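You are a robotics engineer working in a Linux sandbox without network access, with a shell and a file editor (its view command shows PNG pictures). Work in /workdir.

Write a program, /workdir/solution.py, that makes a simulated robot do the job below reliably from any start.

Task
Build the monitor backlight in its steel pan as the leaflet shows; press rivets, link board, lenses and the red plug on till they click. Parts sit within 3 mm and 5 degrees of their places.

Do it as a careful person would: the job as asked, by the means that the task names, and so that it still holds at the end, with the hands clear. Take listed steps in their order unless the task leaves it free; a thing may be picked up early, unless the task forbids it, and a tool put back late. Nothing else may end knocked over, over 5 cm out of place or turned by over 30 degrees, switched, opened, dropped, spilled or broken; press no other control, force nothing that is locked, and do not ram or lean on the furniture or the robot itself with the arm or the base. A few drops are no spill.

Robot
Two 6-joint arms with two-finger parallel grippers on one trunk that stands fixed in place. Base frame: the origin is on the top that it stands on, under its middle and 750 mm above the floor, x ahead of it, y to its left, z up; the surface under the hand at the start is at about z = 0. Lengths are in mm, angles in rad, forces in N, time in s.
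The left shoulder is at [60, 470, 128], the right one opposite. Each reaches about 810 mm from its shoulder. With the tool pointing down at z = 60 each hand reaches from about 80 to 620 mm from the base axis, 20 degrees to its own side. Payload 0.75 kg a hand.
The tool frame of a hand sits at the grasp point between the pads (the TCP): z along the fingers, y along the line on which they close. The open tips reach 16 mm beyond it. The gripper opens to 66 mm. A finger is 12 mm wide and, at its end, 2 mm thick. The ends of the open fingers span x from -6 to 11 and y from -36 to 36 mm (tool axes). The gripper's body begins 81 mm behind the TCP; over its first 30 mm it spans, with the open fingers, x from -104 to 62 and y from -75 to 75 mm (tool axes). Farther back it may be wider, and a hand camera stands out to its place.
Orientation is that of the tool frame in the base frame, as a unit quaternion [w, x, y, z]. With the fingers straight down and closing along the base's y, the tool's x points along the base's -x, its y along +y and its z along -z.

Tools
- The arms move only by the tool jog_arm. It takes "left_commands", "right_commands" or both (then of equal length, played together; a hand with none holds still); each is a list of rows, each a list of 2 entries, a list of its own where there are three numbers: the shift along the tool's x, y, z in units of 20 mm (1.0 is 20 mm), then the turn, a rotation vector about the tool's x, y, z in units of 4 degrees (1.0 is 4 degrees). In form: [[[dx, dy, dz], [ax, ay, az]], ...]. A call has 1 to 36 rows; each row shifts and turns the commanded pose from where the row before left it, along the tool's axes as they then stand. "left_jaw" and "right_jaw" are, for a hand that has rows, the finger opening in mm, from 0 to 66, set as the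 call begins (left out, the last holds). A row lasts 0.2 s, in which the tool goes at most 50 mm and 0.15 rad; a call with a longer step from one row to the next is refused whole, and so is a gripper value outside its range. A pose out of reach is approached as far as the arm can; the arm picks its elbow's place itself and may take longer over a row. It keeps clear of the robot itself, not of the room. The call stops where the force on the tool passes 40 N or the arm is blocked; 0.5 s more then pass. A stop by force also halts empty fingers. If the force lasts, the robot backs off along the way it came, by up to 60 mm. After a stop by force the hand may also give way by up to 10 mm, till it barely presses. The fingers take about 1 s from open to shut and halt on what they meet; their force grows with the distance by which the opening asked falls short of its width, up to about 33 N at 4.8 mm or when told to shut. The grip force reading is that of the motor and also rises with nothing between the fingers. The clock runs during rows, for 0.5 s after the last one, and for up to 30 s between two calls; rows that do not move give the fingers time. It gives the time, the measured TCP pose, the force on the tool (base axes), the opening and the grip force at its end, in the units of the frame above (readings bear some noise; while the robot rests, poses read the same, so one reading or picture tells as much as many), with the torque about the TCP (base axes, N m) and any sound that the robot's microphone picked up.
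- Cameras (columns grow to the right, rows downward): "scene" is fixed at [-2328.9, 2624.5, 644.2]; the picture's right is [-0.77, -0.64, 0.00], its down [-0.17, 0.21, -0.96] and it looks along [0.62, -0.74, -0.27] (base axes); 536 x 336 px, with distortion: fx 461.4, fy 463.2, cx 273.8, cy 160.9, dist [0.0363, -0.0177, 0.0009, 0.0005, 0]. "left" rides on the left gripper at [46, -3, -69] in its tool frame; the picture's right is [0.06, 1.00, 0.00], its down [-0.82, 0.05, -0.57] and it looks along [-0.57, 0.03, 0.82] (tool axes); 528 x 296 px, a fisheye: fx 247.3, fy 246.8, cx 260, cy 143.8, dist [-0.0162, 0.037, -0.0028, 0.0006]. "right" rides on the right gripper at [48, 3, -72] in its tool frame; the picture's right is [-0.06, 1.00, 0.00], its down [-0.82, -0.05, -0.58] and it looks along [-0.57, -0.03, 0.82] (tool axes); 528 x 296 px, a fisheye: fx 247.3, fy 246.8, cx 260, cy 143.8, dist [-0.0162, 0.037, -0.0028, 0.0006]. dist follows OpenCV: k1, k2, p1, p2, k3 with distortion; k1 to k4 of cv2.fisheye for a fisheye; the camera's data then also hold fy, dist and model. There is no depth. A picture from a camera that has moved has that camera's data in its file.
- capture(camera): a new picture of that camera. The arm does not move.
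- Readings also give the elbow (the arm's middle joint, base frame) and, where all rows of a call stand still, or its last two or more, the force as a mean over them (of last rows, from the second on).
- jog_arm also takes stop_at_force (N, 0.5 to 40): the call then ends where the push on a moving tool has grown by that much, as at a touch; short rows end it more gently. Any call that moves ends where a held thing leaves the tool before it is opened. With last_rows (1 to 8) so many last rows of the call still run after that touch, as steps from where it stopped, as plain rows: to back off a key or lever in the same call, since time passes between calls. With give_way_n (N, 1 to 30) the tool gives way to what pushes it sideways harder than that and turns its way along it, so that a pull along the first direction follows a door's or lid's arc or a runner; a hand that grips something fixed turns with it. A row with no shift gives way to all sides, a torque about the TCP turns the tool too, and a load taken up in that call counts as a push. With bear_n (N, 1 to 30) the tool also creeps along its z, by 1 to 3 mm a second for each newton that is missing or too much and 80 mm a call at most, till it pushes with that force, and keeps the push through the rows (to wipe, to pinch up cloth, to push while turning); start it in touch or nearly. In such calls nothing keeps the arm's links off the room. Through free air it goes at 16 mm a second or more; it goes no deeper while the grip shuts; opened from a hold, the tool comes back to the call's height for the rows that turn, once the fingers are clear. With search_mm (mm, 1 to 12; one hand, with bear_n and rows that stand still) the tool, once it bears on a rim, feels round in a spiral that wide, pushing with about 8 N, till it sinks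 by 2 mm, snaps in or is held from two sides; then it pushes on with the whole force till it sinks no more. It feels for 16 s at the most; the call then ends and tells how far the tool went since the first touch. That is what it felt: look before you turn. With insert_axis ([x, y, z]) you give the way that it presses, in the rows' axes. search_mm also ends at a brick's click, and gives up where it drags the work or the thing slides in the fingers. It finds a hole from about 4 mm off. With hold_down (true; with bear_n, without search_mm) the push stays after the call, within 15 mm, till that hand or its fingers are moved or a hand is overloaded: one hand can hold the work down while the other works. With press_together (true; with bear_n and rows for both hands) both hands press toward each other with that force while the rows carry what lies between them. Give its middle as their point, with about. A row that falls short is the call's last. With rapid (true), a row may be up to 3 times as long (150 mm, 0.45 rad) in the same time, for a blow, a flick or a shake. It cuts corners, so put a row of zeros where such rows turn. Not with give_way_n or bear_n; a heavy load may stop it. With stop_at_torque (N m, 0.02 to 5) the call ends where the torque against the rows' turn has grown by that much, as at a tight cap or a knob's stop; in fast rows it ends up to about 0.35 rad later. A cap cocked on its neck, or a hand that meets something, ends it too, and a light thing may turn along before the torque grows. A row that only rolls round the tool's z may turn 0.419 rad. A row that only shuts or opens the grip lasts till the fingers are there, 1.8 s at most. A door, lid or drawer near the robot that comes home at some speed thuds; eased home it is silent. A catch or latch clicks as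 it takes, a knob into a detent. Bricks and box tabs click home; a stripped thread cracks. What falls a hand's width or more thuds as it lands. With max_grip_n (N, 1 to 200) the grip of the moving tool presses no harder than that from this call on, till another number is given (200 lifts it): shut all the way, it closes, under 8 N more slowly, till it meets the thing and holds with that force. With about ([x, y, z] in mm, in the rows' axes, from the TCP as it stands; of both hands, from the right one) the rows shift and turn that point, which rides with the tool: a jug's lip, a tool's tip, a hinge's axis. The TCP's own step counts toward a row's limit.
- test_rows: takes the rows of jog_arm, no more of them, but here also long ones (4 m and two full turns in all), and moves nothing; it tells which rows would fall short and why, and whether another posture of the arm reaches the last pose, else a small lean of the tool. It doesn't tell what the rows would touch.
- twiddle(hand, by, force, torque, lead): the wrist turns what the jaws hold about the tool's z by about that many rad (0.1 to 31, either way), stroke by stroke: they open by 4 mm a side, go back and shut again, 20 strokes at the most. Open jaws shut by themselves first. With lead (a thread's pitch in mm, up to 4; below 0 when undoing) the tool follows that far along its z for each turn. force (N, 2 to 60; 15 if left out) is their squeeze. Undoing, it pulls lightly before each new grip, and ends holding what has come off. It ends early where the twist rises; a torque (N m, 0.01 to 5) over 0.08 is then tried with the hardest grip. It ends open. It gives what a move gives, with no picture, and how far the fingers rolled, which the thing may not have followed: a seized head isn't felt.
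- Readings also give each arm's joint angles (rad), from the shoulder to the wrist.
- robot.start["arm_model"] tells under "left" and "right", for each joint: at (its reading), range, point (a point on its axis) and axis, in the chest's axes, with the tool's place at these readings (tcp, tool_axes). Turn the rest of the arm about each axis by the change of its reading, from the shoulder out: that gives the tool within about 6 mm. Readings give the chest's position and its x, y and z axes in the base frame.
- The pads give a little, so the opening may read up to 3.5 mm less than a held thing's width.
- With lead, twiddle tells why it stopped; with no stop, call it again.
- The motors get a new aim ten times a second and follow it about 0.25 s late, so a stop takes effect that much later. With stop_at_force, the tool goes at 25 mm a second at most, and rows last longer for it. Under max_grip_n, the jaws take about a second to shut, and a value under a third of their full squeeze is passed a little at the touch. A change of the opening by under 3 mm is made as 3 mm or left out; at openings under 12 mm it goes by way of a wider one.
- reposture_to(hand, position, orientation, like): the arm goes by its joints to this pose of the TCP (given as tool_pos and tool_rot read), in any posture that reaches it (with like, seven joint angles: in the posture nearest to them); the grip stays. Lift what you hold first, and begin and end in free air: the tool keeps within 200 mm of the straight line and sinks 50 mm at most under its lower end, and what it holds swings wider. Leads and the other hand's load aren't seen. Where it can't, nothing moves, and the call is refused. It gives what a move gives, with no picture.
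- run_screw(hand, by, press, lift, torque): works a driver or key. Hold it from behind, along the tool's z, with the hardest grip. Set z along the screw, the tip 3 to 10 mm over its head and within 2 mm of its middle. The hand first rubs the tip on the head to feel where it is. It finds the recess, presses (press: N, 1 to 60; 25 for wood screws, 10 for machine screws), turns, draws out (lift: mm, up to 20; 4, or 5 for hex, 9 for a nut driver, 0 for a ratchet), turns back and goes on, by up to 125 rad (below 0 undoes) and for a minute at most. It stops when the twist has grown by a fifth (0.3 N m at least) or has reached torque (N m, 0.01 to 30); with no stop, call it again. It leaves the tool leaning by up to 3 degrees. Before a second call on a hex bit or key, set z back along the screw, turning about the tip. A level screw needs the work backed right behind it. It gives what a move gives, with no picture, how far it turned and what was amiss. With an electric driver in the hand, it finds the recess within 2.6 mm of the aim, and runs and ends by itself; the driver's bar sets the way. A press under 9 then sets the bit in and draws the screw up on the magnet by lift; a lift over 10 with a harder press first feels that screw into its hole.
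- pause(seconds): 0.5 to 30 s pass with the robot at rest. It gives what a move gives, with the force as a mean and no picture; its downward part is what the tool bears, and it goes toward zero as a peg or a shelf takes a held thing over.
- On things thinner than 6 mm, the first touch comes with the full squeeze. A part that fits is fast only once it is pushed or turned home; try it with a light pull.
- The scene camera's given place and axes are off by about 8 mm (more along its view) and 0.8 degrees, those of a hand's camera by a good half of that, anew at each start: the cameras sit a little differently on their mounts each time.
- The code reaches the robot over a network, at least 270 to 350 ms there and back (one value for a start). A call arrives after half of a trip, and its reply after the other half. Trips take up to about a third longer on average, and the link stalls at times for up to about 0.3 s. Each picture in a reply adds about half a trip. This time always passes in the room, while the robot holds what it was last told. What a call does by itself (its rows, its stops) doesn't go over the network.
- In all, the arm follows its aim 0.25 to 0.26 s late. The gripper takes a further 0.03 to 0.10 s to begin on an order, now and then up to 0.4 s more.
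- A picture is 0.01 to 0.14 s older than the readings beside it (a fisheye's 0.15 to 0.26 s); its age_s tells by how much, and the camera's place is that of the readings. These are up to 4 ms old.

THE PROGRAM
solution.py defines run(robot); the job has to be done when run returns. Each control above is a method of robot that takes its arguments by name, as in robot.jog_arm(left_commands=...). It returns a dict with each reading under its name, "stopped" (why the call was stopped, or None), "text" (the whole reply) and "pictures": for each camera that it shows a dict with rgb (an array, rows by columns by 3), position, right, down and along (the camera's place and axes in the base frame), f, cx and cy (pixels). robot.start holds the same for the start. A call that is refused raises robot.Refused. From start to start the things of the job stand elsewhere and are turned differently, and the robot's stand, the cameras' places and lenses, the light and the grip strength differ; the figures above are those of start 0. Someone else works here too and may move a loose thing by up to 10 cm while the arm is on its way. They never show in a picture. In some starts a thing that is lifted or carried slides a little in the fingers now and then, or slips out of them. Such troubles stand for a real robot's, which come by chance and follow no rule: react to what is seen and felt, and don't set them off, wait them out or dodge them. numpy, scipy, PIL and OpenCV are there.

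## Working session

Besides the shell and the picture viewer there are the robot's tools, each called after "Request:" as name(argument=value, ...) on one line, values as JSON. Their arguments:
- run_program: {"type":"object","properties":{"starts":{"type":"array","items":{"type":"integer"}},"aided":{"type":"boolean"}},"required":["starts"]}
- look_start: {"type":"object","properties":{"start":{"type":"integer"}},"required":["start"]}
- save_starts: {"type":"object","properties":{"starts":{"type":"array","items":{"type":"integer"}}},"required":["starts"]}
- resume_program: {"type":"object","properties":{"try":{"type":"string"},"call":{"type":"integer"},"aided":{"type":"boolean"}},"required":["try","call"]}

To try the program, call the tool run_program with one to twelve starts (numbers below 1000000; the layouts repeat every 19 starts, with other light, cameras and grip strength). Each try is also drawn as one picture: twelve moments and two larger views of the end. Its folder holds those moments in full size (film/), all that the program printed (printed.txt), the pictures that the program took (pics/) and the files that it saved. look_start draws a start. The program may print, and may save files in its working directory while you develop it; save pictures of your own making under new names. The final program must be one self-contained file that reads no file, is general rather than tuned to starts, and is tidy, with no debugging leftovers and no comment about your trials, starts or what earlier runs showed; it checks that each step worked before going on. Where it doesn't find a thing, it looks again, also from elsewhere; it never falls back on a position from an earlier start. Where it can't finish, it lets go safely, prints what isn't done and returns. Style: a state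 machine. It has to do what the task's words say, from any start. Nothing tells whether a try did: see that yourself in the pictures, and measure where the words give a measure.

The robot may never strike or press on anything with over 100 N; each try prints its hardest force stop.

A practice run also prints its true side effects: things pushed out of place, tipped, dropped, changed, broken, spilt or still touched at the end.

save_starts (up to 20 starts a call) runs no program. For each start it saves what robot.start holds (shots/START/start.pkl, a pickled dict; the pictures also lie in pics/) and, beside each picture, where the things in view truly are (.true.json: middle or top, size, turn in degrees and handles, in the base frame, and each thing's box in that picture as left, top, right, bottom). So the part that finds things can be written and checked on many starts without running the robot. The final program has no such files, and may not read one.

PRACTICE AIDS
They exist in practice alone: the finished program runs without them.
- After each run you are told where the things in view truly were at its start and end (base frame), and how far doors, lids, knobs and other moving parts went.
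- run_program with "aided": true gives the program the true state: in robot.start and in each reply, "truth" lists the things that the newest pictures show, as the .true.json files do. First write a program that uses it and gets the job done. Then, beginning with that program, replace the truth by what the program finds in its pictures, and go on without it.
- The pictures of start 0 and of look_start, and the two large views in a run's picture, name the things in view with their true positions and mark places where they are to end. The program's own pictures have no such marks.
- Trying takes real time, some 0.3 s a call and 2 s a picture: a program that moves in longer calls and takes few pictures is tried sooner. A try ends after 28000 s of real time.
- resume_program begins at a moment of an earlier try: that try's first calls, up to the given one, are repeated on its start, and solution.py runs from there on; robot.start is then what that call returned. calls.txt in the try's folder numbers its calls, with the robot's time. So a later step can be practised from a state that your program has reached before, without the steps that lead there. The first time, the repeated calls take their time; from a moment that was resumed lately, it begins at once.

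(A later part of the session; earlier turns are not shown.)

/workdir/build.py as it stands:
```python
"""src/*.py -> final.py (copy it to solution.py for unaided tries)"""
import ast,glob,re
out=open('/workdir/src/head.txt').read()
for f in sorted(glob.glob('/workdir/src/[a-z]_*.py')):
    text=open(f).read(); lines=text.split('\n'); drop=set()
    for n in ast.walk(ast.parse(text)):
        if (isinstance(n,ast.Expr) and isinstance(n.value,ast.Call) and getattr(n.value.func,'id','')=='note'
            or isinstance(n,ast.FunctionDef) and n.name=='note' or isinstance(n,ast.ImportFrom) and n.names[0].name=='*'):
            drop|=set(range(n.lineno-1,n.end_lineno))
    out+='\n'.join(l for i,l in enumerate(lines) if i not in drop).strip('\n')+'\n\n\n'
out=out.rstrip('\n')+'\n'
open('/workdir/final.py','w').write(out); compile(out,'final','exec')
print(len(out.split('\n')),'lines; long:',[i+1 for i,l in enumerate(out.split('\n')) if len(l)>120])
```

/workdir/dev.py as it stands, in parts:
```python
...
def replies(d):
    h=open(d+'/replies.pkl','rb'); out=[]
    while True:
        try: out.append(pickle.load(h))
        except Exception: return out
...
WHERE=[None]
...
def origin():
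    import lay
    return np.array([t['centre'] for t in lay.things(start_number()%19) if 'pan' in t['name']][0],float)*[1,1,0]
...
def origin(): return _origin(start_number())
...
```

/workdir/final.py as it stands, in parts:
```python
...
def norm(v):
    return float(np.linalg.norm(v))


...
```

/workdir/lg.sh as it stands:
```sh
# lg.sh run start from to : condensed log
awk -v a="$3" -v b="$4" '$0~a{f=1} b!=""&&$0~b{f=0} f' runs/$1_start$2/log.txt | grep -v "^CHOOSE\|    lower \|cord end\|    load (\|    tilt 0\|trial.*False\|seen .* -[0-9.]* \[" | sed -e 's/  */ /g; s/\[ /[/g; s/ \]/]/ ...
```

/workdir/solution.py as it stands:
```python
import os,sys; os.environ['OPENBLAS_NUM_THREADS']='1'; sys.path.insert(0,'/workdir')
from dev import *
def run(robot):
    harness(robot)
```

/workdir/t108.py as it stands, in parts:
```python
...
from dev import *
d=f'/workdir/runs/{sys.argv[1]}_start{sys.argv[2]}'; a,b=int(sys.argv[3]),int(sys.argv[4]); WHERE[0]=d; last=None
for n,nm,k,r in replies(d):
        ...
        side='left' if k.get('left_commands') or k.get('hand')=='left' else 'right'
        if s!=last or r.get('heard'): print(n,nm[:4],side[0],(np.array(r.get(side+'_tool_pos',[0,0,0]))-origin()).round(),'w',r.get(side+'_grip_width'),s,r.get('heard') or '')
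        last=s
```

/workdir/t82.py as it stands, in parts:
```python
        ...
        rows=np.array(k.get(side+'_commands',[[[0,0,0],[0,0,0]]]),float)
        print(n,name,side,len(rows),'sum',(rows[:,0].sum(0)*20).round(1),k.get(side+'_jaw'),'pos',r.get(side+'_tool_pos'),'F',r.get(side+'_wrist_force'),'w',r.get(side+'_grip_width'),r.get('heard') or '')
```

View /workdir/runs/035_start171/film.png

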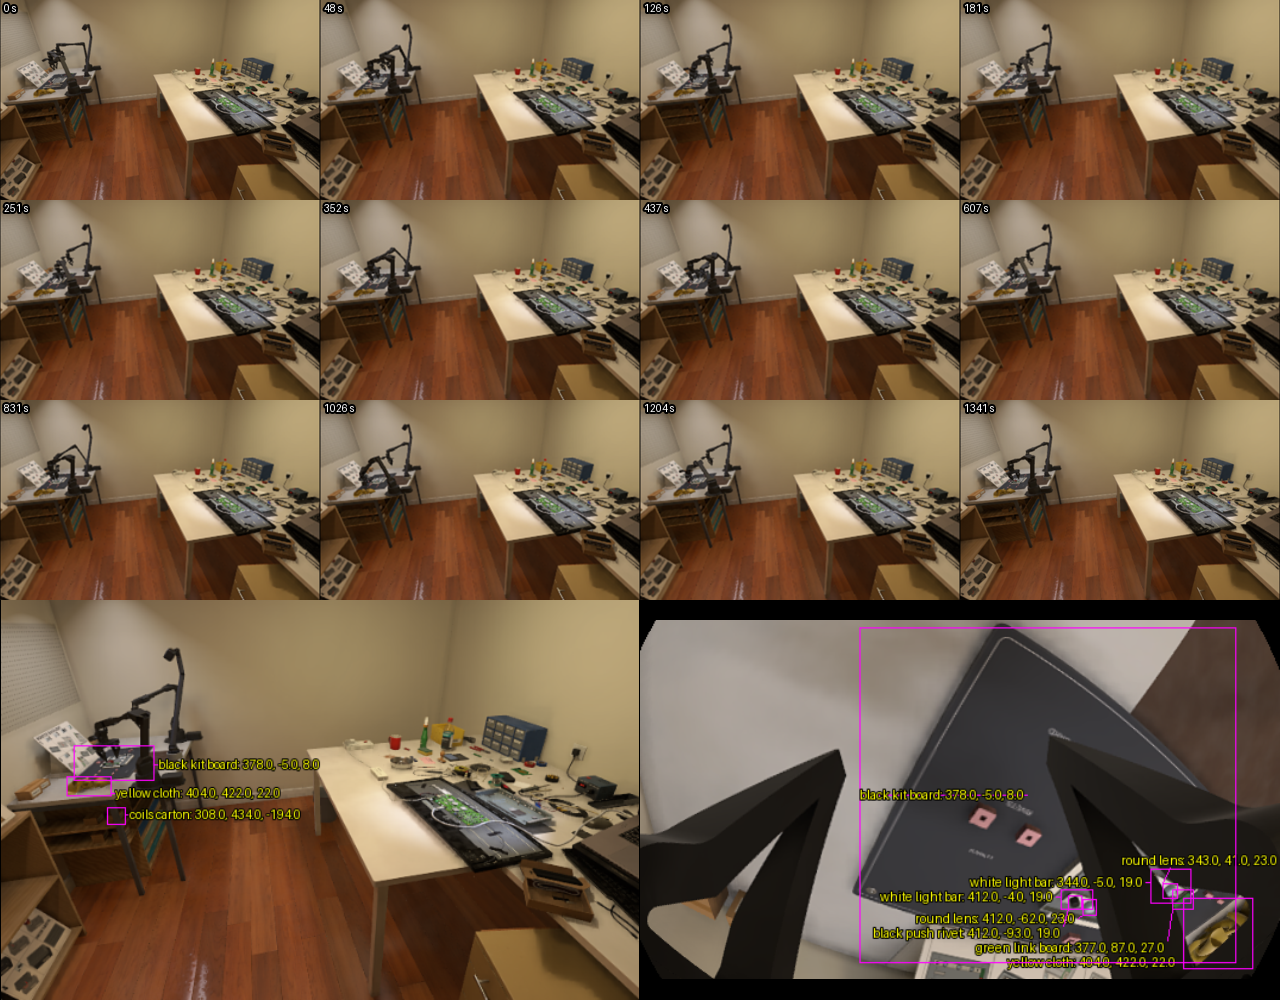

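```bash
cd /workdir; cat t107.py; W=330 bash lg.sh 035 181 "^ALIGN.*41[0-9]" "^GRASP.*45" | head -20; grep -n "^[A-Z]" runs/035_start181/log.txt | sed -n 58,75p | cut -c1-100
```

```text
import sys
from dev import *
for d in sorted(glob.glob(f'/workdir/runs/{sys.argv[1]}_start*')):
    WHERE[0]=d; R=replies(d); out=[]
    for n,nm,k,r in R[-60:]:
        T=[t for t in r.get('truth') or [] if 'plug' in t['name']] if nm=='capture' else []
        if T: out.append(f"{n}:{(T[0]['centre']-origin()).astype(int)} t{T[0].get('tilt',0)} y{T[0]['yaw']}")
    print(d[-3:],*out[-2:], [l.strip() for l in open(d+'/log.txt') if 'audit plug' in l][-1:])

244:ALIGN lens n=362 t=655.8
250:FIT lens n=368 t=665.3
255:PUSH lens n=380 t=683.2
259:CHECK lens n=385 t=691.1
261:CHOOSE  n=385 t=691.1
262:INSPECT lens n=385 t=691.1
265:GRASP lens n=391 t=702.6
273:ALIGN lens n=404 t=722.2
279:FIT lens n=409 t=729.5
283:PUSH lens n=417 t=741.1
288:CHECK lens n=422 t=748.7
291:PRESS lens n=423 t=748.7
299:CHECK lens n=444 t=783.9
301:CHOOSE  n=444 t=783.9
302:INSPECT lens n=444 t=783.9
305:GRASP lens n=452 t=799.6
312:ALIGN lens n=462 t=815.5
318:FIT lens n=467 t=822.8
```

```bash
cd /workdir; sed -n 273,301p runs/035_start181/log.txt | grep -v "lower" | cut -c1-170; cat > t116.py <<'EOF'
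import sys
from dev import *
WHERE[0]=f'/workdir/runs/{sys.argv[1]}_start{sys.argv[2]}'; R=replies(WHERE[0])
for n,nm,k,r in R:
    if int(sys.argv[3])<=n<=int(sys.argv[4]):
        s='left' if any(a.startswith('left') for a in k) or k.get('hand')=='left' else 'right'
        print(n,nm,[a for a in k if 'jaw' in a],r.get('heard'),r.get('stopped'),r[s+'_tool_pos'] if s+'_tool_pos' in r else '',r.get(s+'_wrist_force'),r.get(s+'_grip_width'))
EOF
python3 t116.py 035 181 414 424; python3 t116.py 035 181 474 481; python3 t116.py 035 187 146 154
```

```text
ALIGN lens n=404 t=722.2
    held 0.46 [-0.13 -0.2  -0.33  0.02 -4.15 -0.06]
    pan 0.88 500 [-0.12 -0.53] [-0.26 -0.64]
    tilt 0
    belief [33.2 -7.3 30.5] tilt 4 truth [-0.2 -0.7  0.5] 2 cpu 0.4
FIT lens n=409 t=729.5
    tap [0. 0.] [-0.82 -0.35  6.78] [-0.08  1.11  1.11]
PUSH lens n=417 t=741.1
    push 16 [-0.18  0.99  0.69] False
   [call 419]  {'heard': 'snap'}
    push 23 [0.03 0.59 0.19] True
   [call 421]  {'heard': 'pop'}
CHECK lens n=422 t=748.7
    confirm 0.76 62 1.24 [-0.35  0.43  1.47]
    belief [33.4 -6.2 24.4] tilt 0 truth [-0.4  0.2  0.6] 0 cpu 0.2
PRESS lens n=423 t=748.7
    poke [ 0.84 -0.42  1.94]
   [call 441]  {'heard': 'snap'}
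    poke 23 [0.79 0.02 0.63] True
CHECK lens n=444 t=783.9
    belief [33.7 -6.7 23. ] tilt 0 truth [-0.7  0.7  0. ] 0 cpu 0.0
CHOOSE  n=444 t=783.9
414 reposture_to [] None None [371.9, 29.4, 44.4] [-1.6, -0.3, -2.9] 16.0
415 jog_arm [] None None [371.6, 28.7, 44.9] [0.3, -1.0, -3.0] 16.0
416 jog_arm [] None None [364.7, 33.9, 40.3] [-0.3, -0.3, 1.4] 16.0
417 jog_arm [] None None [365.4, 35.3, 34.6] [1.6, 1.3, 5.7] 16.0
418 jog_arm [] None None [365.3, 35.2, 34.2] [-0.2, -2.7, 15.3] 16.0
419 jog_arm [] snap None [365.5, 34.8, 33.7] [0.2, 0.9, 21.3] 16.0
420 jog_arm [] None None [365.3, 34.9, 33.7] [-2.2, -3.6, 4.7] 16.0
421 jog_arm ['right_jaw'] pop None [365.2, 35.0, 34.7] [-0.6, 0.3, -0.4] 30.0
422 jog_arm [] None None [364.7, 34.3, 54.7] [0.2, 0.2, -2.9] 30.0
423 capture [] None None  None None
424 jog_arm [] None None [268.9, -342.6, 144.2] [2.7, 3.3, 0.0] 30.0
474 jog_arm [] None None [298.1, 34.3, 39.8] [-0.5, -1.9, 2.2] 15.6
475 jog_arm [] None None [298.2, 34.7, 34.8] [1.8, 0.9, 2.9] 15.6
476 jog_arm [] None None [298.2, 34.5, 34.6] [0.5, 0.4, 13.6] 15.6
477 jog_arm [] snap None [298.4, 34.4, 33.9] [1.9, 4.6, 22.7] 15.6
478 jog_arm [] None None [298.3, 34.6, 33.9] [-0.5, 0.1, 4.2] 15.6
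479 jog_arm ['right_jaw'] pop None [298.3, 34.5, 34.8] [1.7, 2.4, 1.2] 29.6
480 jog_arm [] None None [297.5, 32.9, 56.3] [0.3, 0.3, -3.1] 29.6
481 capture [] None None  None None
146 jog_arm [] None None [336.4, -57.7, 48.7] [0.6, 0.1, 1.5] 10.0
147 jog_arm [] None None [336.6, -57.4, 40.5] [0.0, 3.3, 5.2] 10.0
148 jog_arm [] None None [336.9, -56.8, 38.9] [2.1, -2.5, 12.8] 10.0
149 jog_arm [] None None [337.1, -56.7, 37.2] [3.4, 0.1, 15.3] 10.0
150 jog_arm [] snap stopped in row 2 (left hand): the held thing left the tool; the commanded pose is now the measured one [330.6, -54.3, 31.5] [-0.5, 0.1, 0.8] 0.0
151 pause [] None None [269.2, -337.3, 145.8] [1.1, 0.7, 0.7] 66.0
152 jog_arm [] None None [330.0, -53.8, 30.3] [-0.4, -1.7, -1.3] 0.0
153 jog_arm ['left_jaw'] None None [329.0, -55.1, 30.0] [1.5, -5.4, -1.5] 24.8
154 jog_arm [] None None [330.4, -56.3, 67.9] [0.1, -0.1, -3.1] 24.8
```

```bash
cd /workdir; cat > t117.py <<'EOF'
import sys
from dev import *
SEATS={'bar':[(-34,0,19),(34,0,19)],'rivet':[(-34,-88,19),(34,-88,19)],'link':[(0,92,27)],'plug':[(0,92,38)],'lens':[(x,y,23) for x in(-34,34) for y in(46,-6,-58)]}
for d in sorted(glob.glob(f'/workdir/runs/{sys.argv[1]}_start*')):
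    WHERE[0]=d; R=replies(d); T=[]
    for n,nm,k,r in [x for x in R if x[1]=='capture'][-3:]: T+=r.get('truth') or []
    out=[]
    for kind,ss in SEATS.items():
        c=[t for t in T if kind in t['name'] and 'lead' not in t['name'] and 'carton' not in t['name']]
        for s in ss:
            e=[(np.linalg.norm(t['centre']-origin()-s),abs((t['centre']-origin()-s)[2]),t.get('tilt',0)) for t in c]
            out.append(min(e) if e else (99,99,99))
    print(d[-3:],np.array(out).max(0).round(1))
EOF
python3 t117.py 035
```

```text
171 [1. 0. 0.]
172 [1.4 0.  0. ]
175 [1.4 0.  0. ]
177 [1. 0. 0.]
179 [1. 0. 0.]
181 [1. 0. 0.]
182 [1. 0. 0.]
183 [0. 0. 0.]
184 [1. 0. 0.]
186 [1. 0. 0.]
187 [1.4 0.  0. ]
189 [1. 0. 0.]
```

```bash
cd /workdir; python3 build.py; cp final.py solution.py; cp final.py bak/final_036.py; sed -n 1,30p solution.py; grep -n "truth\|open(\|import \|note(" solution.py; python3 -c "print([(s,s%19) for s in (52003,61877,73412,84105,95530,106921,117348,128764,139207,140655,151098,162513)])"
```

```text
2398 lines; long: []
"""Builds the monitor backlight in its pan: two light bars, two rivets, the link board, six lenses, the red plug.

The hand cameras find the kit and the parts by fitting their shapes to the edges in the pictures; the same fits
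calibrate the arms. A state machine (class Job, at the end) then takes one seat after the other: it looks at a part,
grasps it, measures it over its seat, feels it in, and pushes till it clicks. Lengths are in mm, forces in N.
"""
import copy
from enum import Enum, auto

import cv2
import numpy as np
from scipy.sparse import coo_matrix
from scipy.sparse.csgraph import connected_components
from scipy.spatial import ConvexHull
from scipy.spatial.transform import Rotation

# ---------------------------------------------------------------- rigid motions

DEG = np.pi / 180
EX, EY, EZ = np.eye(3)


def unit(v):
    v = np.asarray(v, float)
    return v / (np.linalg.norm(v, axis=-1, keepdims=True) + 1e-12)


def norm(v):
    return float(np.linalg.norm(v))

7:import copy
8:from enum import Enum, auto
10:import cv2
11:import numpy as np
12:from scipy.sparse import coo_matrix
13:from scipy.sparse.csgraph import connected_components
14:from scipy.spatial import ConvexHull
15:from scipy.spatial.transform import Rotation
[(52003, 0), (61877, 13), (73412, 15), (84105, 11), (95530, 17), (106921, 8), (117348, 4), (128764, 1), (139207, 13), (140655, 17), (151098, 10), (162513, 6)]
```

Request:
run_program(starts=[57000,57192,57383,57575,57767,57959,58152,58344,58536,58727,58918,59101])

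```text
start 57000: the program ran to its end; ended at 2974 s after 1612 calls; force stops 0; side effects: none; picture: runs/036_start57000/film.png
truly, at the start (base frame, mm): white light bar middle [378.0, 180.0, 19.0], turned 0.0 degrees; white light bar middle [378.0, 245.0, 19.0], turned 0.0 degrees; round lens middle [474.0, 29.0, 12.0], turned 139.0 degrees; round lens middle [411.0, -237.0, 12.0], turned 120.0 degrees; round lens middle [395.0, -331.0, 9.0], turned 1.0 degrees; black push rivet middle [428.0, -146.0, 13.0], turned -64.0 degrees; round lens middle [518.0, -159.0, 12.0], turned 158.0 degrees; round lens middle [481.0, -331.0, 9.0], turned 111.0 degrees; round lens middle [544.0, -315.0, 9.0], turned 24.0 degrees; black push rivet middle [358.0, -255.0, 17.0], turned -90.0 degrees; green link board middle [296.0, -285.0, 15.0], turned 90.0 degrees; red power plug middle [430.0, 135.0, 13.0], turned -62.0 degrees; steel backlight pan middle [378.0, -5.0, 17.0], turned -90.0 degrees; black kit board middle [378.0, -5.0, 8.0], turned -90.0 degrees; red power lead middle [438.0, 109.0, 29.0]; leaflet middle [646.0, -5.0, 133.0], turned -90.0 degrees
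truly, at the end (base frame, mm): white light bar middle [344.0, -5.0, 19.0], turned -90.0 degrees; white light bar middle [411.0, -5.0, 19.0], turned -90.0 degrees; round lens middle [411.0, 41.0, 23.0], turned 108.0 degrees; round lens middle [344.0, 41.0, 23.0], turned 141.0 degrees; round lens middle [344.0, -11.0, 23.0], turned 169.0 degrees; black push rivet middle [344.0, -92.0, 19.0], turned -9.0 degrees; round lens middle [411.0, -11.0, 23.0], turned 148.0 degrees; round lens middle [344.0, -63.0, 23.0], turned -105.0 degrees; round lens middle [411.0, -63.0, 23.0], turned 21.0 degrees; green link board middle [378.0, 88.0, 27.0], turned -90.0 degrees; red power plug middle [480.0, 15.0, 20.0], turned -101.0 degrees; yellow cloth middle [404.0, 422.0, 22.0], its own corners [[294.0, 391.0, 1.0], [417.0, 385.0, 1.0], [448.0, 503.0, 1.0], [375.0, 368.0, 22.0]], 18% lying open; black kit board middle [378.0, -4.0, 8.0], turned -90.0 degrees; steel backlight pan middle [378.0, -4.0, 17.0], turned -90.0 degrees; red power lead middle [470.0, 38.0, 21.0]; bezel clips carton middle [688.0, 345.0, 21.0], turned -96.0 degrees
Not done: plug.

start 57192: the program ran to its end; ended at 1219 s after 642 calls; force stops 0; side effects: none; picture: runs/036_start57192/film.png
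truly, at the start (base frame, mm): white light bar middle [328.0, 230.0, 19.0], turned 0.0 degrees; white light bar middle [328.0, 295.0, 19.0], turned 0.0 degrees; round lens middle [283.0, -107.0, 12.0], turned -58.0 degrees; round lens middle [337.0, -213.0, 12.0], turned 119.0 degrees; round lens middle [371.0, -222.0, 12.0], turned -83.0 degrees; black push rivet middle [330.0, -118.0, 13.0], turned 18.0 degrees; round lens middle [429.0, -230.0, 12.0], turned 85.0 degrees; round lens middle [478.0, -235.0, 12.0], turned -53.0 degrees; black push rivet middle [280.0, -330.0, 6.0], turned -146.0 degrees; green link board middle [246.0, -247.0, 15.0], turned -73.0 degrees; red power plug middle [421.0, 182.0, 13.0], turned 131.0 degrees; steel backlight pan middle [328.0, 45.0, 17.0], turned -90.0 degrees; black kit board middle [328.0, 45.0, 8.0], turned -90.0 degrees; red power lead middle [425.0, 123.0, 16.0]; leaflet middle [596.0, 45.0, 133.0], turned -90.0 degrees; feet carton middle [638.0, -385.0, 25.0], turned -83.0 degrees
truly, at the end (base frame, mm): white light bar middle [362.0, 44.0, 19.0], turned -90.0 degrees; white light bar middle [294.0, 44.0, 19.0], turned -90.0 degrees; round lens middle [362.0, 90.0, 23.0], turned -43.0 degrees; round lens middle [362.0, 38.0, 23.0], turned 171.0 degrees; round lens middle [294.0, 38.0, 23.0], turned -57.0 degrees; round lens middle [294.0, -14.0, 23.0], turned -149.0 degrees; round lens middle [294.0, 90.0, 23.0], turned -41.0 degrees; black push rivet middle [293.0, -43.0, 19.0], turned 132.0 degrees; green link board middle [327.0, 137.0, 27.0], turned 90.0 degrees; red power plug middle [328.0, 137.0, 38.0], turned -90.0 degrees; yellow cloth middle [354.0, 472.0, 22.0], its own corners [[244.0, 441.0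, 1.0], [368.0, 435.0, 1.0], [398.0, 552.0, 1.0], [325.0, 418.0, 22.0]], 18% lying open; red power lead middle [396.0, 133.0, 43.0]; steel backlight pan middle [327.0, 45.0, 17.0], turned -90.0 degrees; black kit board middle [328.0, 45.0, 8.0], turned -90.0 degrees; coils carton middle [258.0, 484.0, -194.0], turned -91.0 degrees; feet carton middle [638.0, -385.0, 25.0], turned -83.0 degrees
The backlight is built.

start 57383: the program ran to its end; ended at 1617 s after 795 calls; force stops 0; side effects: none; picture: runs/036_start57383/film.png
truly, at the start (base frame, mm): white light bar middle [278.0, 180.0, 19.0], turned 0.0 degrees; white light bar middle [278.0, 245.0, 19.0], turned 0.0 degrees; round lens middle [266.0, -162.0, 12.0], turned -116.0 degrees; round lens middle [432.0, -334.0, 5.0], turned -144.0 degrees; round lens middle [410.0, -292.0, 12.0], turned -54.0 degrees; black push rivet middle [409.0, 79.0, 13.0], turned -54.0 degrees; round lens middle [305.0, -158.0, 12.0], turned 61.0 degrees; round lens middle [424.0, -236.0, 12.0], turned -62.0 degrees; round lens middle [308.0, -242.0, 12.0], turned -15.0 degrees; black push rivet middle [236.0, -383.0, 6.0], turned 86.0 degrees; green link board middle [190.0, -288.0, 15.0], turned 163.0 degrees; red power plug middle [272.0, 54.0, 16.0], turned 6.0 degrees; red power lead middle [329.0, 68.0, 37.0]; steel backlight pan middle [278.0, -5.0, 17.0], turned -90.0 degrees; black kit board middle [278.0, -5.0, 8.0], turned -90.0 degrees; leaflet middle [546.0, -5.0, 133.0], turned -90.0 degrees
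truly, at the end (base frame, mm): white light bar middle [244.0, -5.0, 19.0], turned -90.0 degrees; white light bar middle [312.0, -5.0, 19.0], turned -90.0 degrees; round lens middle [312.0, 41.0, 23.0], turned -107.0 degrees; round lens middle [244.0, -63.0, 23.0], turned -177.0 degrees; black push rivet middle [244.0, -93.0, 19.0], turned 74.0 degrees; round lens middle [244.0, 41.0, 23.0], turned 37.0 degrees; round lens middle [244.0, -11.0, 23.0], turned 20.0 degrees; green link board middle [278.0, 87.0, 27.0], turned -90.0 degrees; red power plug middle [388.0, 108.0, 21.0], turned 28.0 degrees; yellow cloth middle [304.0, 422.0, 22.0], its own corners [[194.0, 391.0, 1.0], [318.0, 385.0, 1.0], [348.0, 502.0, 1.0], [275.0, 368.0, 22.0]], 18% lying open; red power lead middle [373.0, 84.0, 21.0]; bezel clips carton middle [588.0, 345.0, 21.0], turned -96.0 degrees; hinges carton middle [578.0, 465.0, 26.0], turned -93.0 degrees; feet carton middle [588.0, -435.0, 25.0], turned -83.0 degrees; coils carton middle [208.0, 434.0, -194.0], turned -91.0 degrees; sockets carton middle [328.0, 434.0, -196.0], turned -95.0 degrees
Not done: plug.

start 57575: the program ran to its end; ended at 976 s after 541 calls; force stops 0; side effects: none; picture: runs/036_start57575/film.png
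truly, at the start (base frame, mm): white light bar middle [278.0, 180.0, 19.0], turned 0.0 degrees; white light bar middle [278.0, 245.0, 19.0], turned 0.0 degrees; round lens middle [410.0, -182.0, 12.0], turned 70.0 degrees; round lens middle [444.0, -237.0, 9.0], turned -84.0 degrees; round lens middle [319.0, -315.0, 12.0], turned 89.0 degrees; black push rivet middle [290.0, -162.0, 13.0], turned -2.0 degrees; round lens middle [387.0, -74.0, 12.0], turned 69.0 degrees; round lens middle [395.0, -331.0, 9.0], turned -69.0 degrees; round lens middle [428.0, -288.0, 12.0], turned -167.0 degrees; black push rivet middle [226.0, -217.0, 13.0], turned -43.0 degrees; green link board middle [195.0, -352.0, 8.0], turned 92.0 degrees; red power plug middle [409.0, 108.0, 13.0], turned -1.0 degrees; red power lead middle [364.0, 110.0, 13.0]; steel backlight pan middle [278.0, -5.0, 17.0], turned -90.0 degrees; black kit board middle [278.0, -5.0, 8.0], turned -90.0 degrees; leaflet middle [546.0, -5.0, 133.0], turned -90.0 degrees
truly, at the end (base frame, mm): white light bar middle [312.0, -5.0, 19.0], turned -90.0 degrees; white light bar middle [244.0, -5.0, 19.0], turned -90.0 degrees; round lens middle [312.0, 41.0, 23.0], turned 88.0 degrees; round lens middle [244.0, -63.0, 23.0], turned -154.0 degrees; round lens middle [244.0, -11.0, 23.0], turned 144.0 degrees; black push rivet middle [312.0, -93.0, 19.0], turned 177.0 degrees; round lens middle [244.0, 41.0, 23.0], turned 52.0 degrees; round lens middle [312.0, -63.0, 23.0], turned 71.0 degrees; round lens middle [312.0, -11.0, 23.0], turned -107.0 degrees; black push rivet middle [244.0, -93.0, 19.0], turned 129.0 degrees; green link board middle [278.0, 87.0, 27.0], turned -90.0 degrees; red power plug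 middle [278.0, 87.0, 38.0], turned -90.0 degrees; yellow cloth middle [304.0, 422.0, 22.0], its own corners [[194.0, 391.0, 1.0], [318.0, 385.0, 1.0], [348.0, 502.0, 1.0], [275.0, 368.0, 22.0]], 18% lying open; red power lead middle [324.0, 93.0, 34.0]; bezel clips carton middle [588.0, 345.0, 21.0], turned -96.0 degrees; hinges carton middle [578.0, 465.0, 26.0], turned -93.0 degrees
truly, parts that move: spares box right lid wing turns from 90 (shut) to 0 (open) degrees: 0 at the start, 0 to 0 on the way, 0 at the end; spares box lid turns from 90 (shut) to 0 (open) degrees: -0 at the start, -0 to -0 on the way, -0 at the end
The backlight is built.

start 57767: the program ran to its end; ended at 1346 s after 759 calls; force stops 0; side effects: none; picture: runs/036_start57767/film.png
truly, at the start (base frame, mm): white light bar middle [328.0, 230.0, 19.0], turned 0.0 degrees; white light bar middle [328.0, 295.0, 19.0], turned 0.0 degrees; round lens middle [429.0, -91.0, 12.0], turned 40.0 degrees; round lens middle [351.0, -282.0, 9.0], turned 153.0 degrees; round lens middle [422.0, -252.0, 12.0], turned 85.0 degrees; round lens middle [417.0, 187.0, 12.0], turned 96.0 degrees; round lens middle [462.0, -177.0, 12.0], turned 142.0 degrees; round lens middle [345.0, -215.0, 12.0], turned -13.0 degrees; black push rivet middle [240.0, -283.0, 6.0], turned 170.0 degrees; green link board middle [238.0, -180.0, 15.0], turned 0.0 degrees; red power plug middle [429.0, 59.0, 13.0], turned 9.0 degrees; red power lead middle [430.0, 109.0, 23.0]; steel backlight pan middle [328.0, 45.0, 17.0], turned -90.0 degrees; black kit board middle [328.0, 45.0, 8.0], turned -90.0 degrees; leaflet middle [601.0, 30.0, 133.0], turned -89.0 degrees; feet carton middle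 [638.0, -385.0, 25.0], turned -83.0 degrees
truly, at the end (base frame, mm): white light bar middle [362.0, 45.0, 19.0], turned -90.0 degrees; white light bar middle [294.0, 45.0, 19.0], turned -90.0 degrees; round lens middle [294.0, 91.0, 23.0], turned 63.0 degrees; round lens middle [294.0, -13.0, 23.0], turned -154.0 degrees; round lens middle [362.0, 39.0, 23.0], turned 151.0 degrees; round lens middle [362.0, 91.0, 23.0], turned 75.0 degrees; round lens middle [294.0, 39.0, 23.0], turned 8.0 degrees; black push rivet middle [294.0, -43.0, 19.0], turned 127.0 degrees; green link board middle [327.0, 137.0, 27.0], turned 91.0 degrees; red power plug middle [327.0, 137.0, 38.0], turned -89.0 degrees; yellow cloth middle [354.0, 472.0, 22.0], its own corners [[244.0, 441.0, 1.0], [367.0, 435.0, 1.0], [398.0, 553.0, 1.0], [325.0, 418.0, 22.0]], 18% lying open; red power lead middle [391.0, 121.0, 46.0]; steel backlight pan middle [328.0, 45.0, 17.0], turned -90.0 degrees; black kit board middle [328.0, 45.0, 8.0], turned -90.0 degrees; coils carton middle [258.0, 484.0, -194.0], turned -91.0 degrees; feet carton middle [638.0, -385.0, 25.0], turned -83.0 degrees
The backlight is built.

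start 57959: the program ran to its end; ended at 1057 s after 588 calls; force stops 0; side effects: none; picture: runs/036_start57959/film.png
truly, at the start (base frame, mm): white light bar middle [378.0, 230.0, 19.0], turned 0.0 degrees; white light bar middle [378.0, 295.0, 19.0], turned 0.0 degrees; round lens middle [484.0, -61.0, 12.0], turned 176.0 degrees; round lens middle [443.0, -232.0, 12.0], turned 148.0 degrees; round lens middle [443.0, -273.0, 12.0], turned -163.0 degrees; black push rivet middle [472.0, -22.0, 13.0], turned 48.0 degrees; round lens middle [522.0, -89.0, 12.0], turned 67.0 degrees; round lens middle [403.0, -180.0, 12.0], turned -113.0 degrees; round lens middle [516.0, -181.0, 12.0], turned -147.0 degrees; black push rivet middle [301.0, -158.0, 13.0], turned -72.0 degrees; green link board middle [320.0, -307.0, 12.0], turned 25.0 degrees; red power plug middle [485.0, 75.0, 13.0], turned -75.0 degrees; steel backlight pan middle [378.0, 45.0, 17.0], turned -90.0 degrees; black kit board middle [378.0, 45.0, 8.0], turned -90.0 degrees; red power lead middle [495.0, 119.0, 14.0]; leaflet middle [646.0, 45.0, 133.0], turned -90.0 degrees
truly, at the end (base frame, mm): white light bar middle [344.0, 44.0, 19.0], turned -90.0 degrees; white light bar middle [412.0, 44.0, 19.0], turned -90.0 degrees; round lens middle [344.0, 90.0, 23.0], turned -139.0 degrees; round lens middle [412.0, 38.0, 23.0], turned -51.0 degrees; black push rivet middle [344.0, -44.0, 19.0], turned 180.0 degrees; round lens middle [412.0, 90.0, 23.0], turned 122.0 degrees; round lens middle [412.0, -14.0, 23.0], turned -102.0 degrees; round lens middle [344.0, -14.0, 23.0], turned -108.0 degrees; black push rivet middle [412.0, -44.0, 19.0], turned 146.0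 degrees; green link board middle [378.0, 136.0, 27.0], turned -90.0 degrees; red power plug middle [378.0, 136.0, 38.0], turned -90.0 degrees; yellow cloth middle [404.0, 472.0, 22.0], its own corners [[294.0, 441.0, 1.0], [418.0, 435.0, 1.0], [448.0, 552.0, 1.0], [375.0, 418.0, 22.0]], 18% lying open; red power lead middle [435.0, 135.0, 48.0]; steel backlight pan middle [378.0, 44.0, 17.0], turned -90.0 degrees; black kit board middle [378.0, 45.0, 8.0], turned -90.0 degrees; coils carton middle [308.0, 484.0, -194.0], turned -91.0 degrees
truly, parts that move: spares box lid flap turns from 90 (shut) to 0 (open) degrees: 0 at the start, 0 to 0 on the way, 0 at the end; spares box lid turns from 90 (shut) to 0 (open) degrees: -0 at the start, -0 to -0 on the way, -0 at the end
The backlight is built.

start 58152: the program ran to its end; ended at 1196 s after 655 calls; force stops 0; side effects: none; picture: runs/036_start58152/film.png
truly, at the start (base frame, mm): white light bar middle [328.0, 230.0, 19.0], turned 0.0 degrees; white light bar middle [328.0, 295.0, 19.0], turned 0.0 degrees; round lens middle [341.0, -138.0, 12.0], turned 15.0 degrees; round lens middle [396.0, -217.0, 12.0], turned -44.0 degrees; round lens middle [471.0, -188.0, 12.0], turned -128.0 degrees; black push rivet middle [438.0, -136.0, 13.0], turned -39.0 degrees; round lens middle [294.0, -125.0, 12.0], turned 24.0 degrees; round lens middle [341.0, -189.0, 12.0], turned 167.0 degrees; round lens middle [354.0, -242.0, 12.0], turned -57.0 degrees; black push rivet middle [271.0, -156.0, 13.0], turned 42.0 degrees; green link board middle [310.0, -317.0, 8.0], turned -140.0 degrees; red power plug middle [467.0, 31.0, 13.0], turned 81.0 degrees; steel backlight pan middle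 [328.0, 45.0, 17.0], turned -90.0 degrees; red power lead middle [416.0, 60.0, 17.0]; black kit board middle [328.0, 45.0, 8.0], turned -90.0 degrees; leaflet middle [596.0, 45.0, 133.0], turned -90.0 degrees
truly, at the end (base frame, mm): white light bar middle [362.0, 45.0, 19.0], turned -90.0 degrees; white light bar middle [293.0, 45.0, 19.0], turned -90.0 degrees; round lens middle [293.0, 91.0, 23.0], turned 52.0 degrees; round lens middle [293.0, 39.0, 23.0], turned -5.0 degrees; round lens middle [293.0, -13.0, 23.0], turned -128.0 degrees; round lens middle [362.0, 39.0, 23.0], turned -1.0 degrees; round lens middle [362.0, 91.0, 23.0], turned -125.0 degrees; black push rivet middle [293.0, -43.0, 19.0], turned 136.0 degrees; green link board middle [327.0, 137.0, 27.0], turned -90.0 degrees; red power plug middle [327.0, 137.0, 38.0], turned -91.0 degrees; yellow cloth middle [354.0, 472.0, 22.0], its own corners [[244.0, 441.0, 1.0], [367.0, 435.0, 1.0], [398.0, 553.0, 1.0], [325.0, 418.0, 22.0]], 18% lying open; red power lead middle [378.0, 126.0, 34.0]; steel backlight pan middle [327.0, 45.0, 17.0], turned -90.0 degrees; black kit board middle [328.0, 45.0, 8.0], turned -90.0 degrees; coils carton middle [258.0, 484.0, -194.0], turned -91.0 degrees; sockets carton middle [378.0, 484.0, -196.0], turned -95.0 degrees
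The backlight is built.

start 58344: the program ran to its end; ended at 1234 s after 654 calls; force stops 0; side effects: none; picture: runs/036_start58344/film.png
truly, at the start (base frame, mm): white light bar middle [328.0, 230.0, 19.0], turned 0.0 degrees; white light bar middle [328.0, 295.0, 19.0], turned 0.0 degrees; round lens middle [426.0, 49.0, 12.0], turned 166.0 degrees; round lens middle [516.0, -187.0, 5.0], turned 77.0 degrees; round lens middle [416.0, -192.0, 12.0], turned 83.0 degrees; black push rivet middle [361.0, -96.0, 13.0], turned -67.0 degrees; round lens middle [368.0, -143.0, 12.0], turned 87.0 degrees; round lens middle [435.0, -253.0, 12.0], turned -32.0 degrees; round lens middle [339.0, -265.0, 12.0], turned -126.0 degrees; black push rivet middle [280.0, -178.0, 13.0], turned 90.0 degrees; green link board middle [244.0, -284.0, 13.0], turned -32.0 degrees; red power plug middle [322.0, 104.0, 16.0], turned 12.0 degrees; red power lead middle [378.0, 121.0, 37.0]; steel backlight pan middle [328.0, 45.0, 17.0], turned -90.0 degrees; black kit board middle [328.0, 45.0, 8.0], turned -90.0 degrees; leaflet middle [596.0, 45.0, 133.0], turned -90.0 degrees
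truly, at the end (base frame, mm): white light bar middle [362.0, 45.0, 19.0], turned -90.0 degrees; white light bar middle [294.0, 46.0, 19.0], turned -90.0 degrees; round lens middle [362.0, 91.0, 23.0], turned 135.0 degrees; round lens middle [294.0, -12.0, 23.0], turned 146.0 degrees; round lens middle [362.0, 39.0, 23.0], turned 82.0 degrees; black push rivet middle [294.0, -42.0, 19.0], turned 162.0 degrees; round lens middle [294.0, 40.0, 23.0], turned -3.0 degrees; round lens middle [294.0, 92.0, 23.0], turned -64.0 degrees; green link board middle [328.0, 138.0, 27.0], turned 89.0 degrees; red power plug middle [328.0, 138.0, 38.0], turned -90.0 degrees; yellow cloth middle [354.0, 472.0, 22.0], its own corners [[244.0, 441.0, 1.0], [367.0, 435.0, 1.0], [398.0, 553.0, 1.0], [325.0, 418.0, 22.0]], 18% lying open; red power lead middle [392.0, 115.0, 46.0]; steel backlight pan middle [328.0, 46.0, 17.0], turned -90.0 degrees; black kit board middle [328.0, 45.0, 8.0], turned -90.0 degrees; coils carton middle [258.0, 484.0, -194.0], turned -91.0 degrees; sockets carton middle [378.0, 484.0, -196.0], turned -95.0 degrees
The backlight is built.

start 58536: the program ran to its end; ended at 1003 s after 538 calls; force stops 0; side effects: none; picture: runs/036_start58536/film.png
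truly, at the start (base frame, mm): white light bar middle [328.0, 230.0, 19.0], turned 0.0 degrees; white light bar middle [328.0, 295.0, 19.0], turned 0.0 degrees; round lens middle [455.0, 84.0, 12.0], turned 102.0 degrees; round lens middle [365.0, -281.0, 9.0], turned 22.0 degrees; round lens middle [482.0, -241.0, 12.0], turned 169.0 degrees; black push rivet middle [423.0, -57.0, 13.0], turned -9.0 degrees; round lens middle [421.0, 69.0, 12.0], turned 95.0 degrees; round lens middle [399.0, -239.0, 12.0], turned -72.0 degrees; round lens middle [467.0, -207.0, 12.0], turned -84.0 degrees; black push rivet middle [321.0, -350.0, 6.0], turned -44.0 degrees; green link board middle [257.0, -168.0, 15.0], turned -155.0 degrees; red power plug middle [443.0, 121.0, 13.0], turned 26.0 degrees; red power lead middle [414.0, 138.0, 23.0]; steel backlight pan middle [328.0, 45.0, 17.0], turned -90.0 degrees; black kit board middle [328.0, 45.0, 8.0], turned -90.0 degrees; leaflet middle [596.0, 45.0, 133.0], turned -90.0 degrees
truly, at the end (base frame, mm): white light bar middle [362.0, 45.0, 19.0], turned -90.0 degrees; white light bar middle [293.0, 45.0, 19.0], turned -90.0 degrees; round lens middle [293.0, 91.0, 23.0], turned 96.0 degrees; round lens middle [293.0, -13.0, 23.0], turned -175.0 degrees; round lens middle [362.0, 39.0, 23.0], turned -155.0 degrees; black push rivet middle [294.0, -43.0, 19.0], turned -162.0 degrees; round lens middle [362.0, 91.0, 23.0], turned 43.0 degrees; round lens middle [293.0, 39.0, 23.0], turned -44.0 degrees; round lens middle [362.0, -13.0, 23.0], turned -48.0 degrees; black push rivet middle [362.0, -43.0, 19.0], turned -36.0 degrees; green link board middle [328.0, 137.0, 27.0], turned 90.0 degrees; red power plug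 middle [328.0, 137.0, 38.0], turned -90.0 degrees; yellow cloth middle [354.0, 472.0, 22.0], its own corners [[244.0, 441.0, 1.0], [368.0, 435.0, 1.0], [398.0, 552.0, 1.0], [325.0, 418.0, 22.0]], 18% lying open; red power lead middle [390.0, 141.0, 37.0]; steel backlight pan middle [328.0, 45.0, 17.0], turned -90.0 degrees; black kit board middle [328.0, 45.0, 8.0], turned -90.0 degrees
The backlight is built.

start 58727: the program ran to its end; ended at 1224 s after 664 calls; force stops 0; side effects: none; picture: runs/036_start58727/film.png
truly, at the start (base frame, mm): white light bar middle [378.0, 230.0, 19.0], turned 0.0 degrees; white light bar middle [378.0, 295.0, 19.0], turned 0.0 degrees; round lens middle [520.0, -82.0, 12.0], turned 180.0 degrees; round lens middle [412.0, -280.0, 9.0], turned -177.0 degrees; round lens middle [499.0, -273.0, 12.0], turned 50.0 degrees; black push rivet middle [519.0, 9.0, 13.0], turned 24.0 degrees; round lens middle [484.0, -88.0, 12.0], turned 61.0 degrees; round lens middle [532.0, -237.0, 12.0], turned -106.0 degrees; round lens middle [388.0, -225.0, 12.0], turned 36.0 degrees; black push rivet middle [338.0, -257.0, 13.0], turned -25.0 degrees; green link board middle [288.0, -180.0, 15.0], turned 0.0 degrees; red power plug middle [376.0, 98.0, 16.0], turned -74.0 degrees; red power lead middle [414.0, 81.0, 18.0]; steel backlight pan middle [378.0, 45.0, 17.0], turned -90.0 degrees; black kit board middle [378.0, 45.0, 8.0], turned -90.0 degrees; leaflet middle [650.0, 67.0, 133.0], turned -91.0 degrees
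truly, at the end (base frame, mm): white light bar middle [343.0, 45.0, 19.0], turned -90.0 degrees; white light bar middle [411.0, 45.0, 19.0], turned -90.0 degrees; round lens middle [343.0, 91.0, 23.0], turned -135.0 degrees; round lens middle [343.0, -13.0, 23.0], turned -37.0 degrees; round lens middle [411.0, 39.0, 23.0], turned 67.0 degrees; black push rivet middle [343.0, -43.0, 19.0], turned -177.0 degrees; round lens middle [411.0, 91.0, 23.0], turned -33.0 degrees; round lens middle [343.0, 39.0, 23.0], turned 50.0 degrees; green link board middle [377.0, 137.0, 27.0], turned 90.0 degrees; red power plug middle [377.0, 137.0, 38.0], turned -90.0 degrees; yellow cloth middle [404.0, 472.0, 22.0], its own corners [[294.0, 441.0, 1.0], [417.0, 435.0, 1.0], [448.0, 553.0, 1.0], [375.0, 418.0, 22.0]], 18% lying open; red power lead middle [414.0, 123.0, 33.0]; steel backlight pan middle [377.0, 45.0, 17.0], turned -90.0 degrees; black kit board middle [378.0, 45.0, 8.0], turned -90.0 degrees; coils carton middle [308.0, 484.0, -194.0], turned -91.0 degrees; sockets carton middle [428.0, 484.0, -196.0], turned -95.0 degrees
The backlight is built.

start 58918: the program ran to its end; ended at 1244 s after 675 calls; force stops 0; side effects: none; picture: runs/036_start58918/film.png
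truly, at the start (base frame, mm): white light bar middle [328.0, 230.0, 19.0], turned 0.0 degrees; white light bar middle [328.0, 295.0, 19.0], turned 0.0 degrees; round lens middle [462.0, 90.0, 12.0], turned -1.0 degrees; round lens middle [434.0, -281.0, 9.0], turned 150.0 degrees; round lens middle [479.0, -267.0, 12.0], turned -57.0 degrees; black push rivet middle [455.0, 15.0, 13.0], turned -61.0 degrees; round lens middle [323.0, 185.0, 12.0], turned 135.0 degrees; round lens middle [434.0, -208.0, 12.0], turned -139.0 degrees; round lens middle [481.0, -230.0, 12.0], turned 33.0 degrees; black push rivet middle [291.0, -183.0, 13.0], turned -33.0 degrees; green link board middle [289.0, -266.0, 15.0], turned -1.0 degrees; red power plug middle [440.0, 122.0, 13.0], turned -49.0 degrees; steel backlight pan middle [328.0, 45.0, 17.0], turned -90.0 degrees; black kit board middle [328.0, 45.0, 8.0], turned -90.0 degrees; red power lead middle [431.0, 150.0, 14.0]; leaflet middle [596.0, 45.0, 133.0], turned -90.0 degrees
truly, at the end (base frame, mm): white light bar middle [362.0, 44.0, 19.0], turned -90.0 degrees; white light bar middle [293.0, 44.0, 19.0], turned -90.0 degrees; round lens middle [362.0, 90.0, 23.0], turned 16.0 degrees; round lens middle [294.0, -14.0, 23.0], turned -64.0 degrees; round lens middle [362.0, 38.0, 23.0], turned -50.0 degrees; round lens middle [293.0, 90.0, 23.0], turned 165.0 degrees; round lens middle [293.0, 38.0, 23.0], turned -115.0 degrees; black push rivet middle [293.0, -44.0, 19.0], turned 173.0 degrees; green link board middle [327.0, 136.0, 27.0], turned -90.0 degrees; red power plug middle [327.0, 136.0, 38.0], turned -90.0 degrees; yellow cloth middle [354.0, 472.0, 22.0], its own corners [[244.0, 441.0, 1.0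], [368.0, 435.0, 1.0], [398.0, 552.0, 1.0], [325.0, 418.0, 22.0]], 18% lying open; red power lead middle [380.0, 137.0, 45.0]; steel backlight pan middle [327.0, 44.0, 17.0], turned -90.0 degrees; black kit board middle [328.0, 45.0, 8.0], turned -90.0 degrees; coils carton middle [258.0, 484.0, -194.0], turned -91.0 degrees; feet carton middle [638.0, -385.0, 25.0], turned -83.0 degrees
The backlight is built.

start 59101: the program ran to its end; ended at 2010 s after 1105 calls; force stops 1, the hardest at 40 N; side effects: none; picture: runs/036_start59101/film.png
truly, at the start (base frame, mm): white light bar middle [328.0, 180.0, 19.0], turned 0.0 degrees; white light bar middle [328.0, 245.0, 19.0], turned 0.0 degrees; round lens middle [454.0, -183.0, 12.0], turned 44.0 degrees; round lens middle [379.0, -308.0, 12.0], turned -54.0 degrees; round lens middle [454.0, -285.0, 12.0], turned -63.0 degrees; black push rivet middle [437.0, 43.0, 13.0], turned -59.0 degrees; round lens middle [391.0, -211.0, 12.0], turned -126.0 degrees; round lens middle [497.0, -326.0, 5.0], turned 125.0 degrees; round lens middle [343.0, -273.0, 12.0], turned 28.0 degrees; black push rivet middle [271.0, -261.0, 13.0], turned 14.0 degrees; green link board middle [231.0, -336.0, 12.0], turned 135.0 degrees; red power plug middle [383.0, 134.0, 13.0], turned 105.0 degrees; steel backlight pan middle [328.0, -5.0, 17.0], turned -90.0 degrees; black kit board middle [328.0, -5.0, 8.0], turned -90.0 degrees; red power lead middle [423.0, 87.0, 16.0]; leaflet middle [596.0, -5.0, 133.0], turned -90.0 degrees
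truly, at the end (base frame, mm): white light bar middle [293.0, -4.0, 19.0], turned -90.0 degrees; white light bar middle [362.0, -4.0, 19.0], turned -90.0 degrees; round lens middle [293.0, -62.0, 23.0], turned 63.0 degrees; round lens middle [362.0, 42.0, 23.0], turned -75.0 degrees; round lens middle [293.0, -10.0, 23.0], turned -38.0 degrees; black push rivet middle [294.0, -93.0, 19.0], turned -156.0 degrees; round lens middle [362.0, -10.0, 23.0], turned -109.0 degrees; round lens middle [293.0, 42.0, 23.0], turned 59.0 degrees; green link board middle [327.0, 88.0, 27.0], turned -90.0 degrees; red power plug middle [327.0, 88.0, 38.0], turned -89.0 degrees; yellow cloth middle [354.0, 422.0, 22.0], its own corners [[244.0, 391.0, 1.0], [367.0, 385.0, 1.0], [398.0, 503.0, 1.0], [325.0, 368.0, 22.0]], 18% lying open; red power lead middle [371.0, 69.0, 49.0]; black kit board middle [328.0, -5.0, 8.0], turned -90.0 degrees; steel backlight pan middle [328.0, -4.0, 17.0], turned -90.0 degrees; feet carton middle [638.0, -435.0, 25.0], turned -83.0 degrees; bezel clips carton middle [638.0, 345.0, 21.0], turned -96.0 degrees
Align was interrupted: stopped in row 21 (right hand): the force on the tool passed its limit at 40 N (the readings are from after the stop); the commanded pose is now the measured one
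The backlight is built.
```

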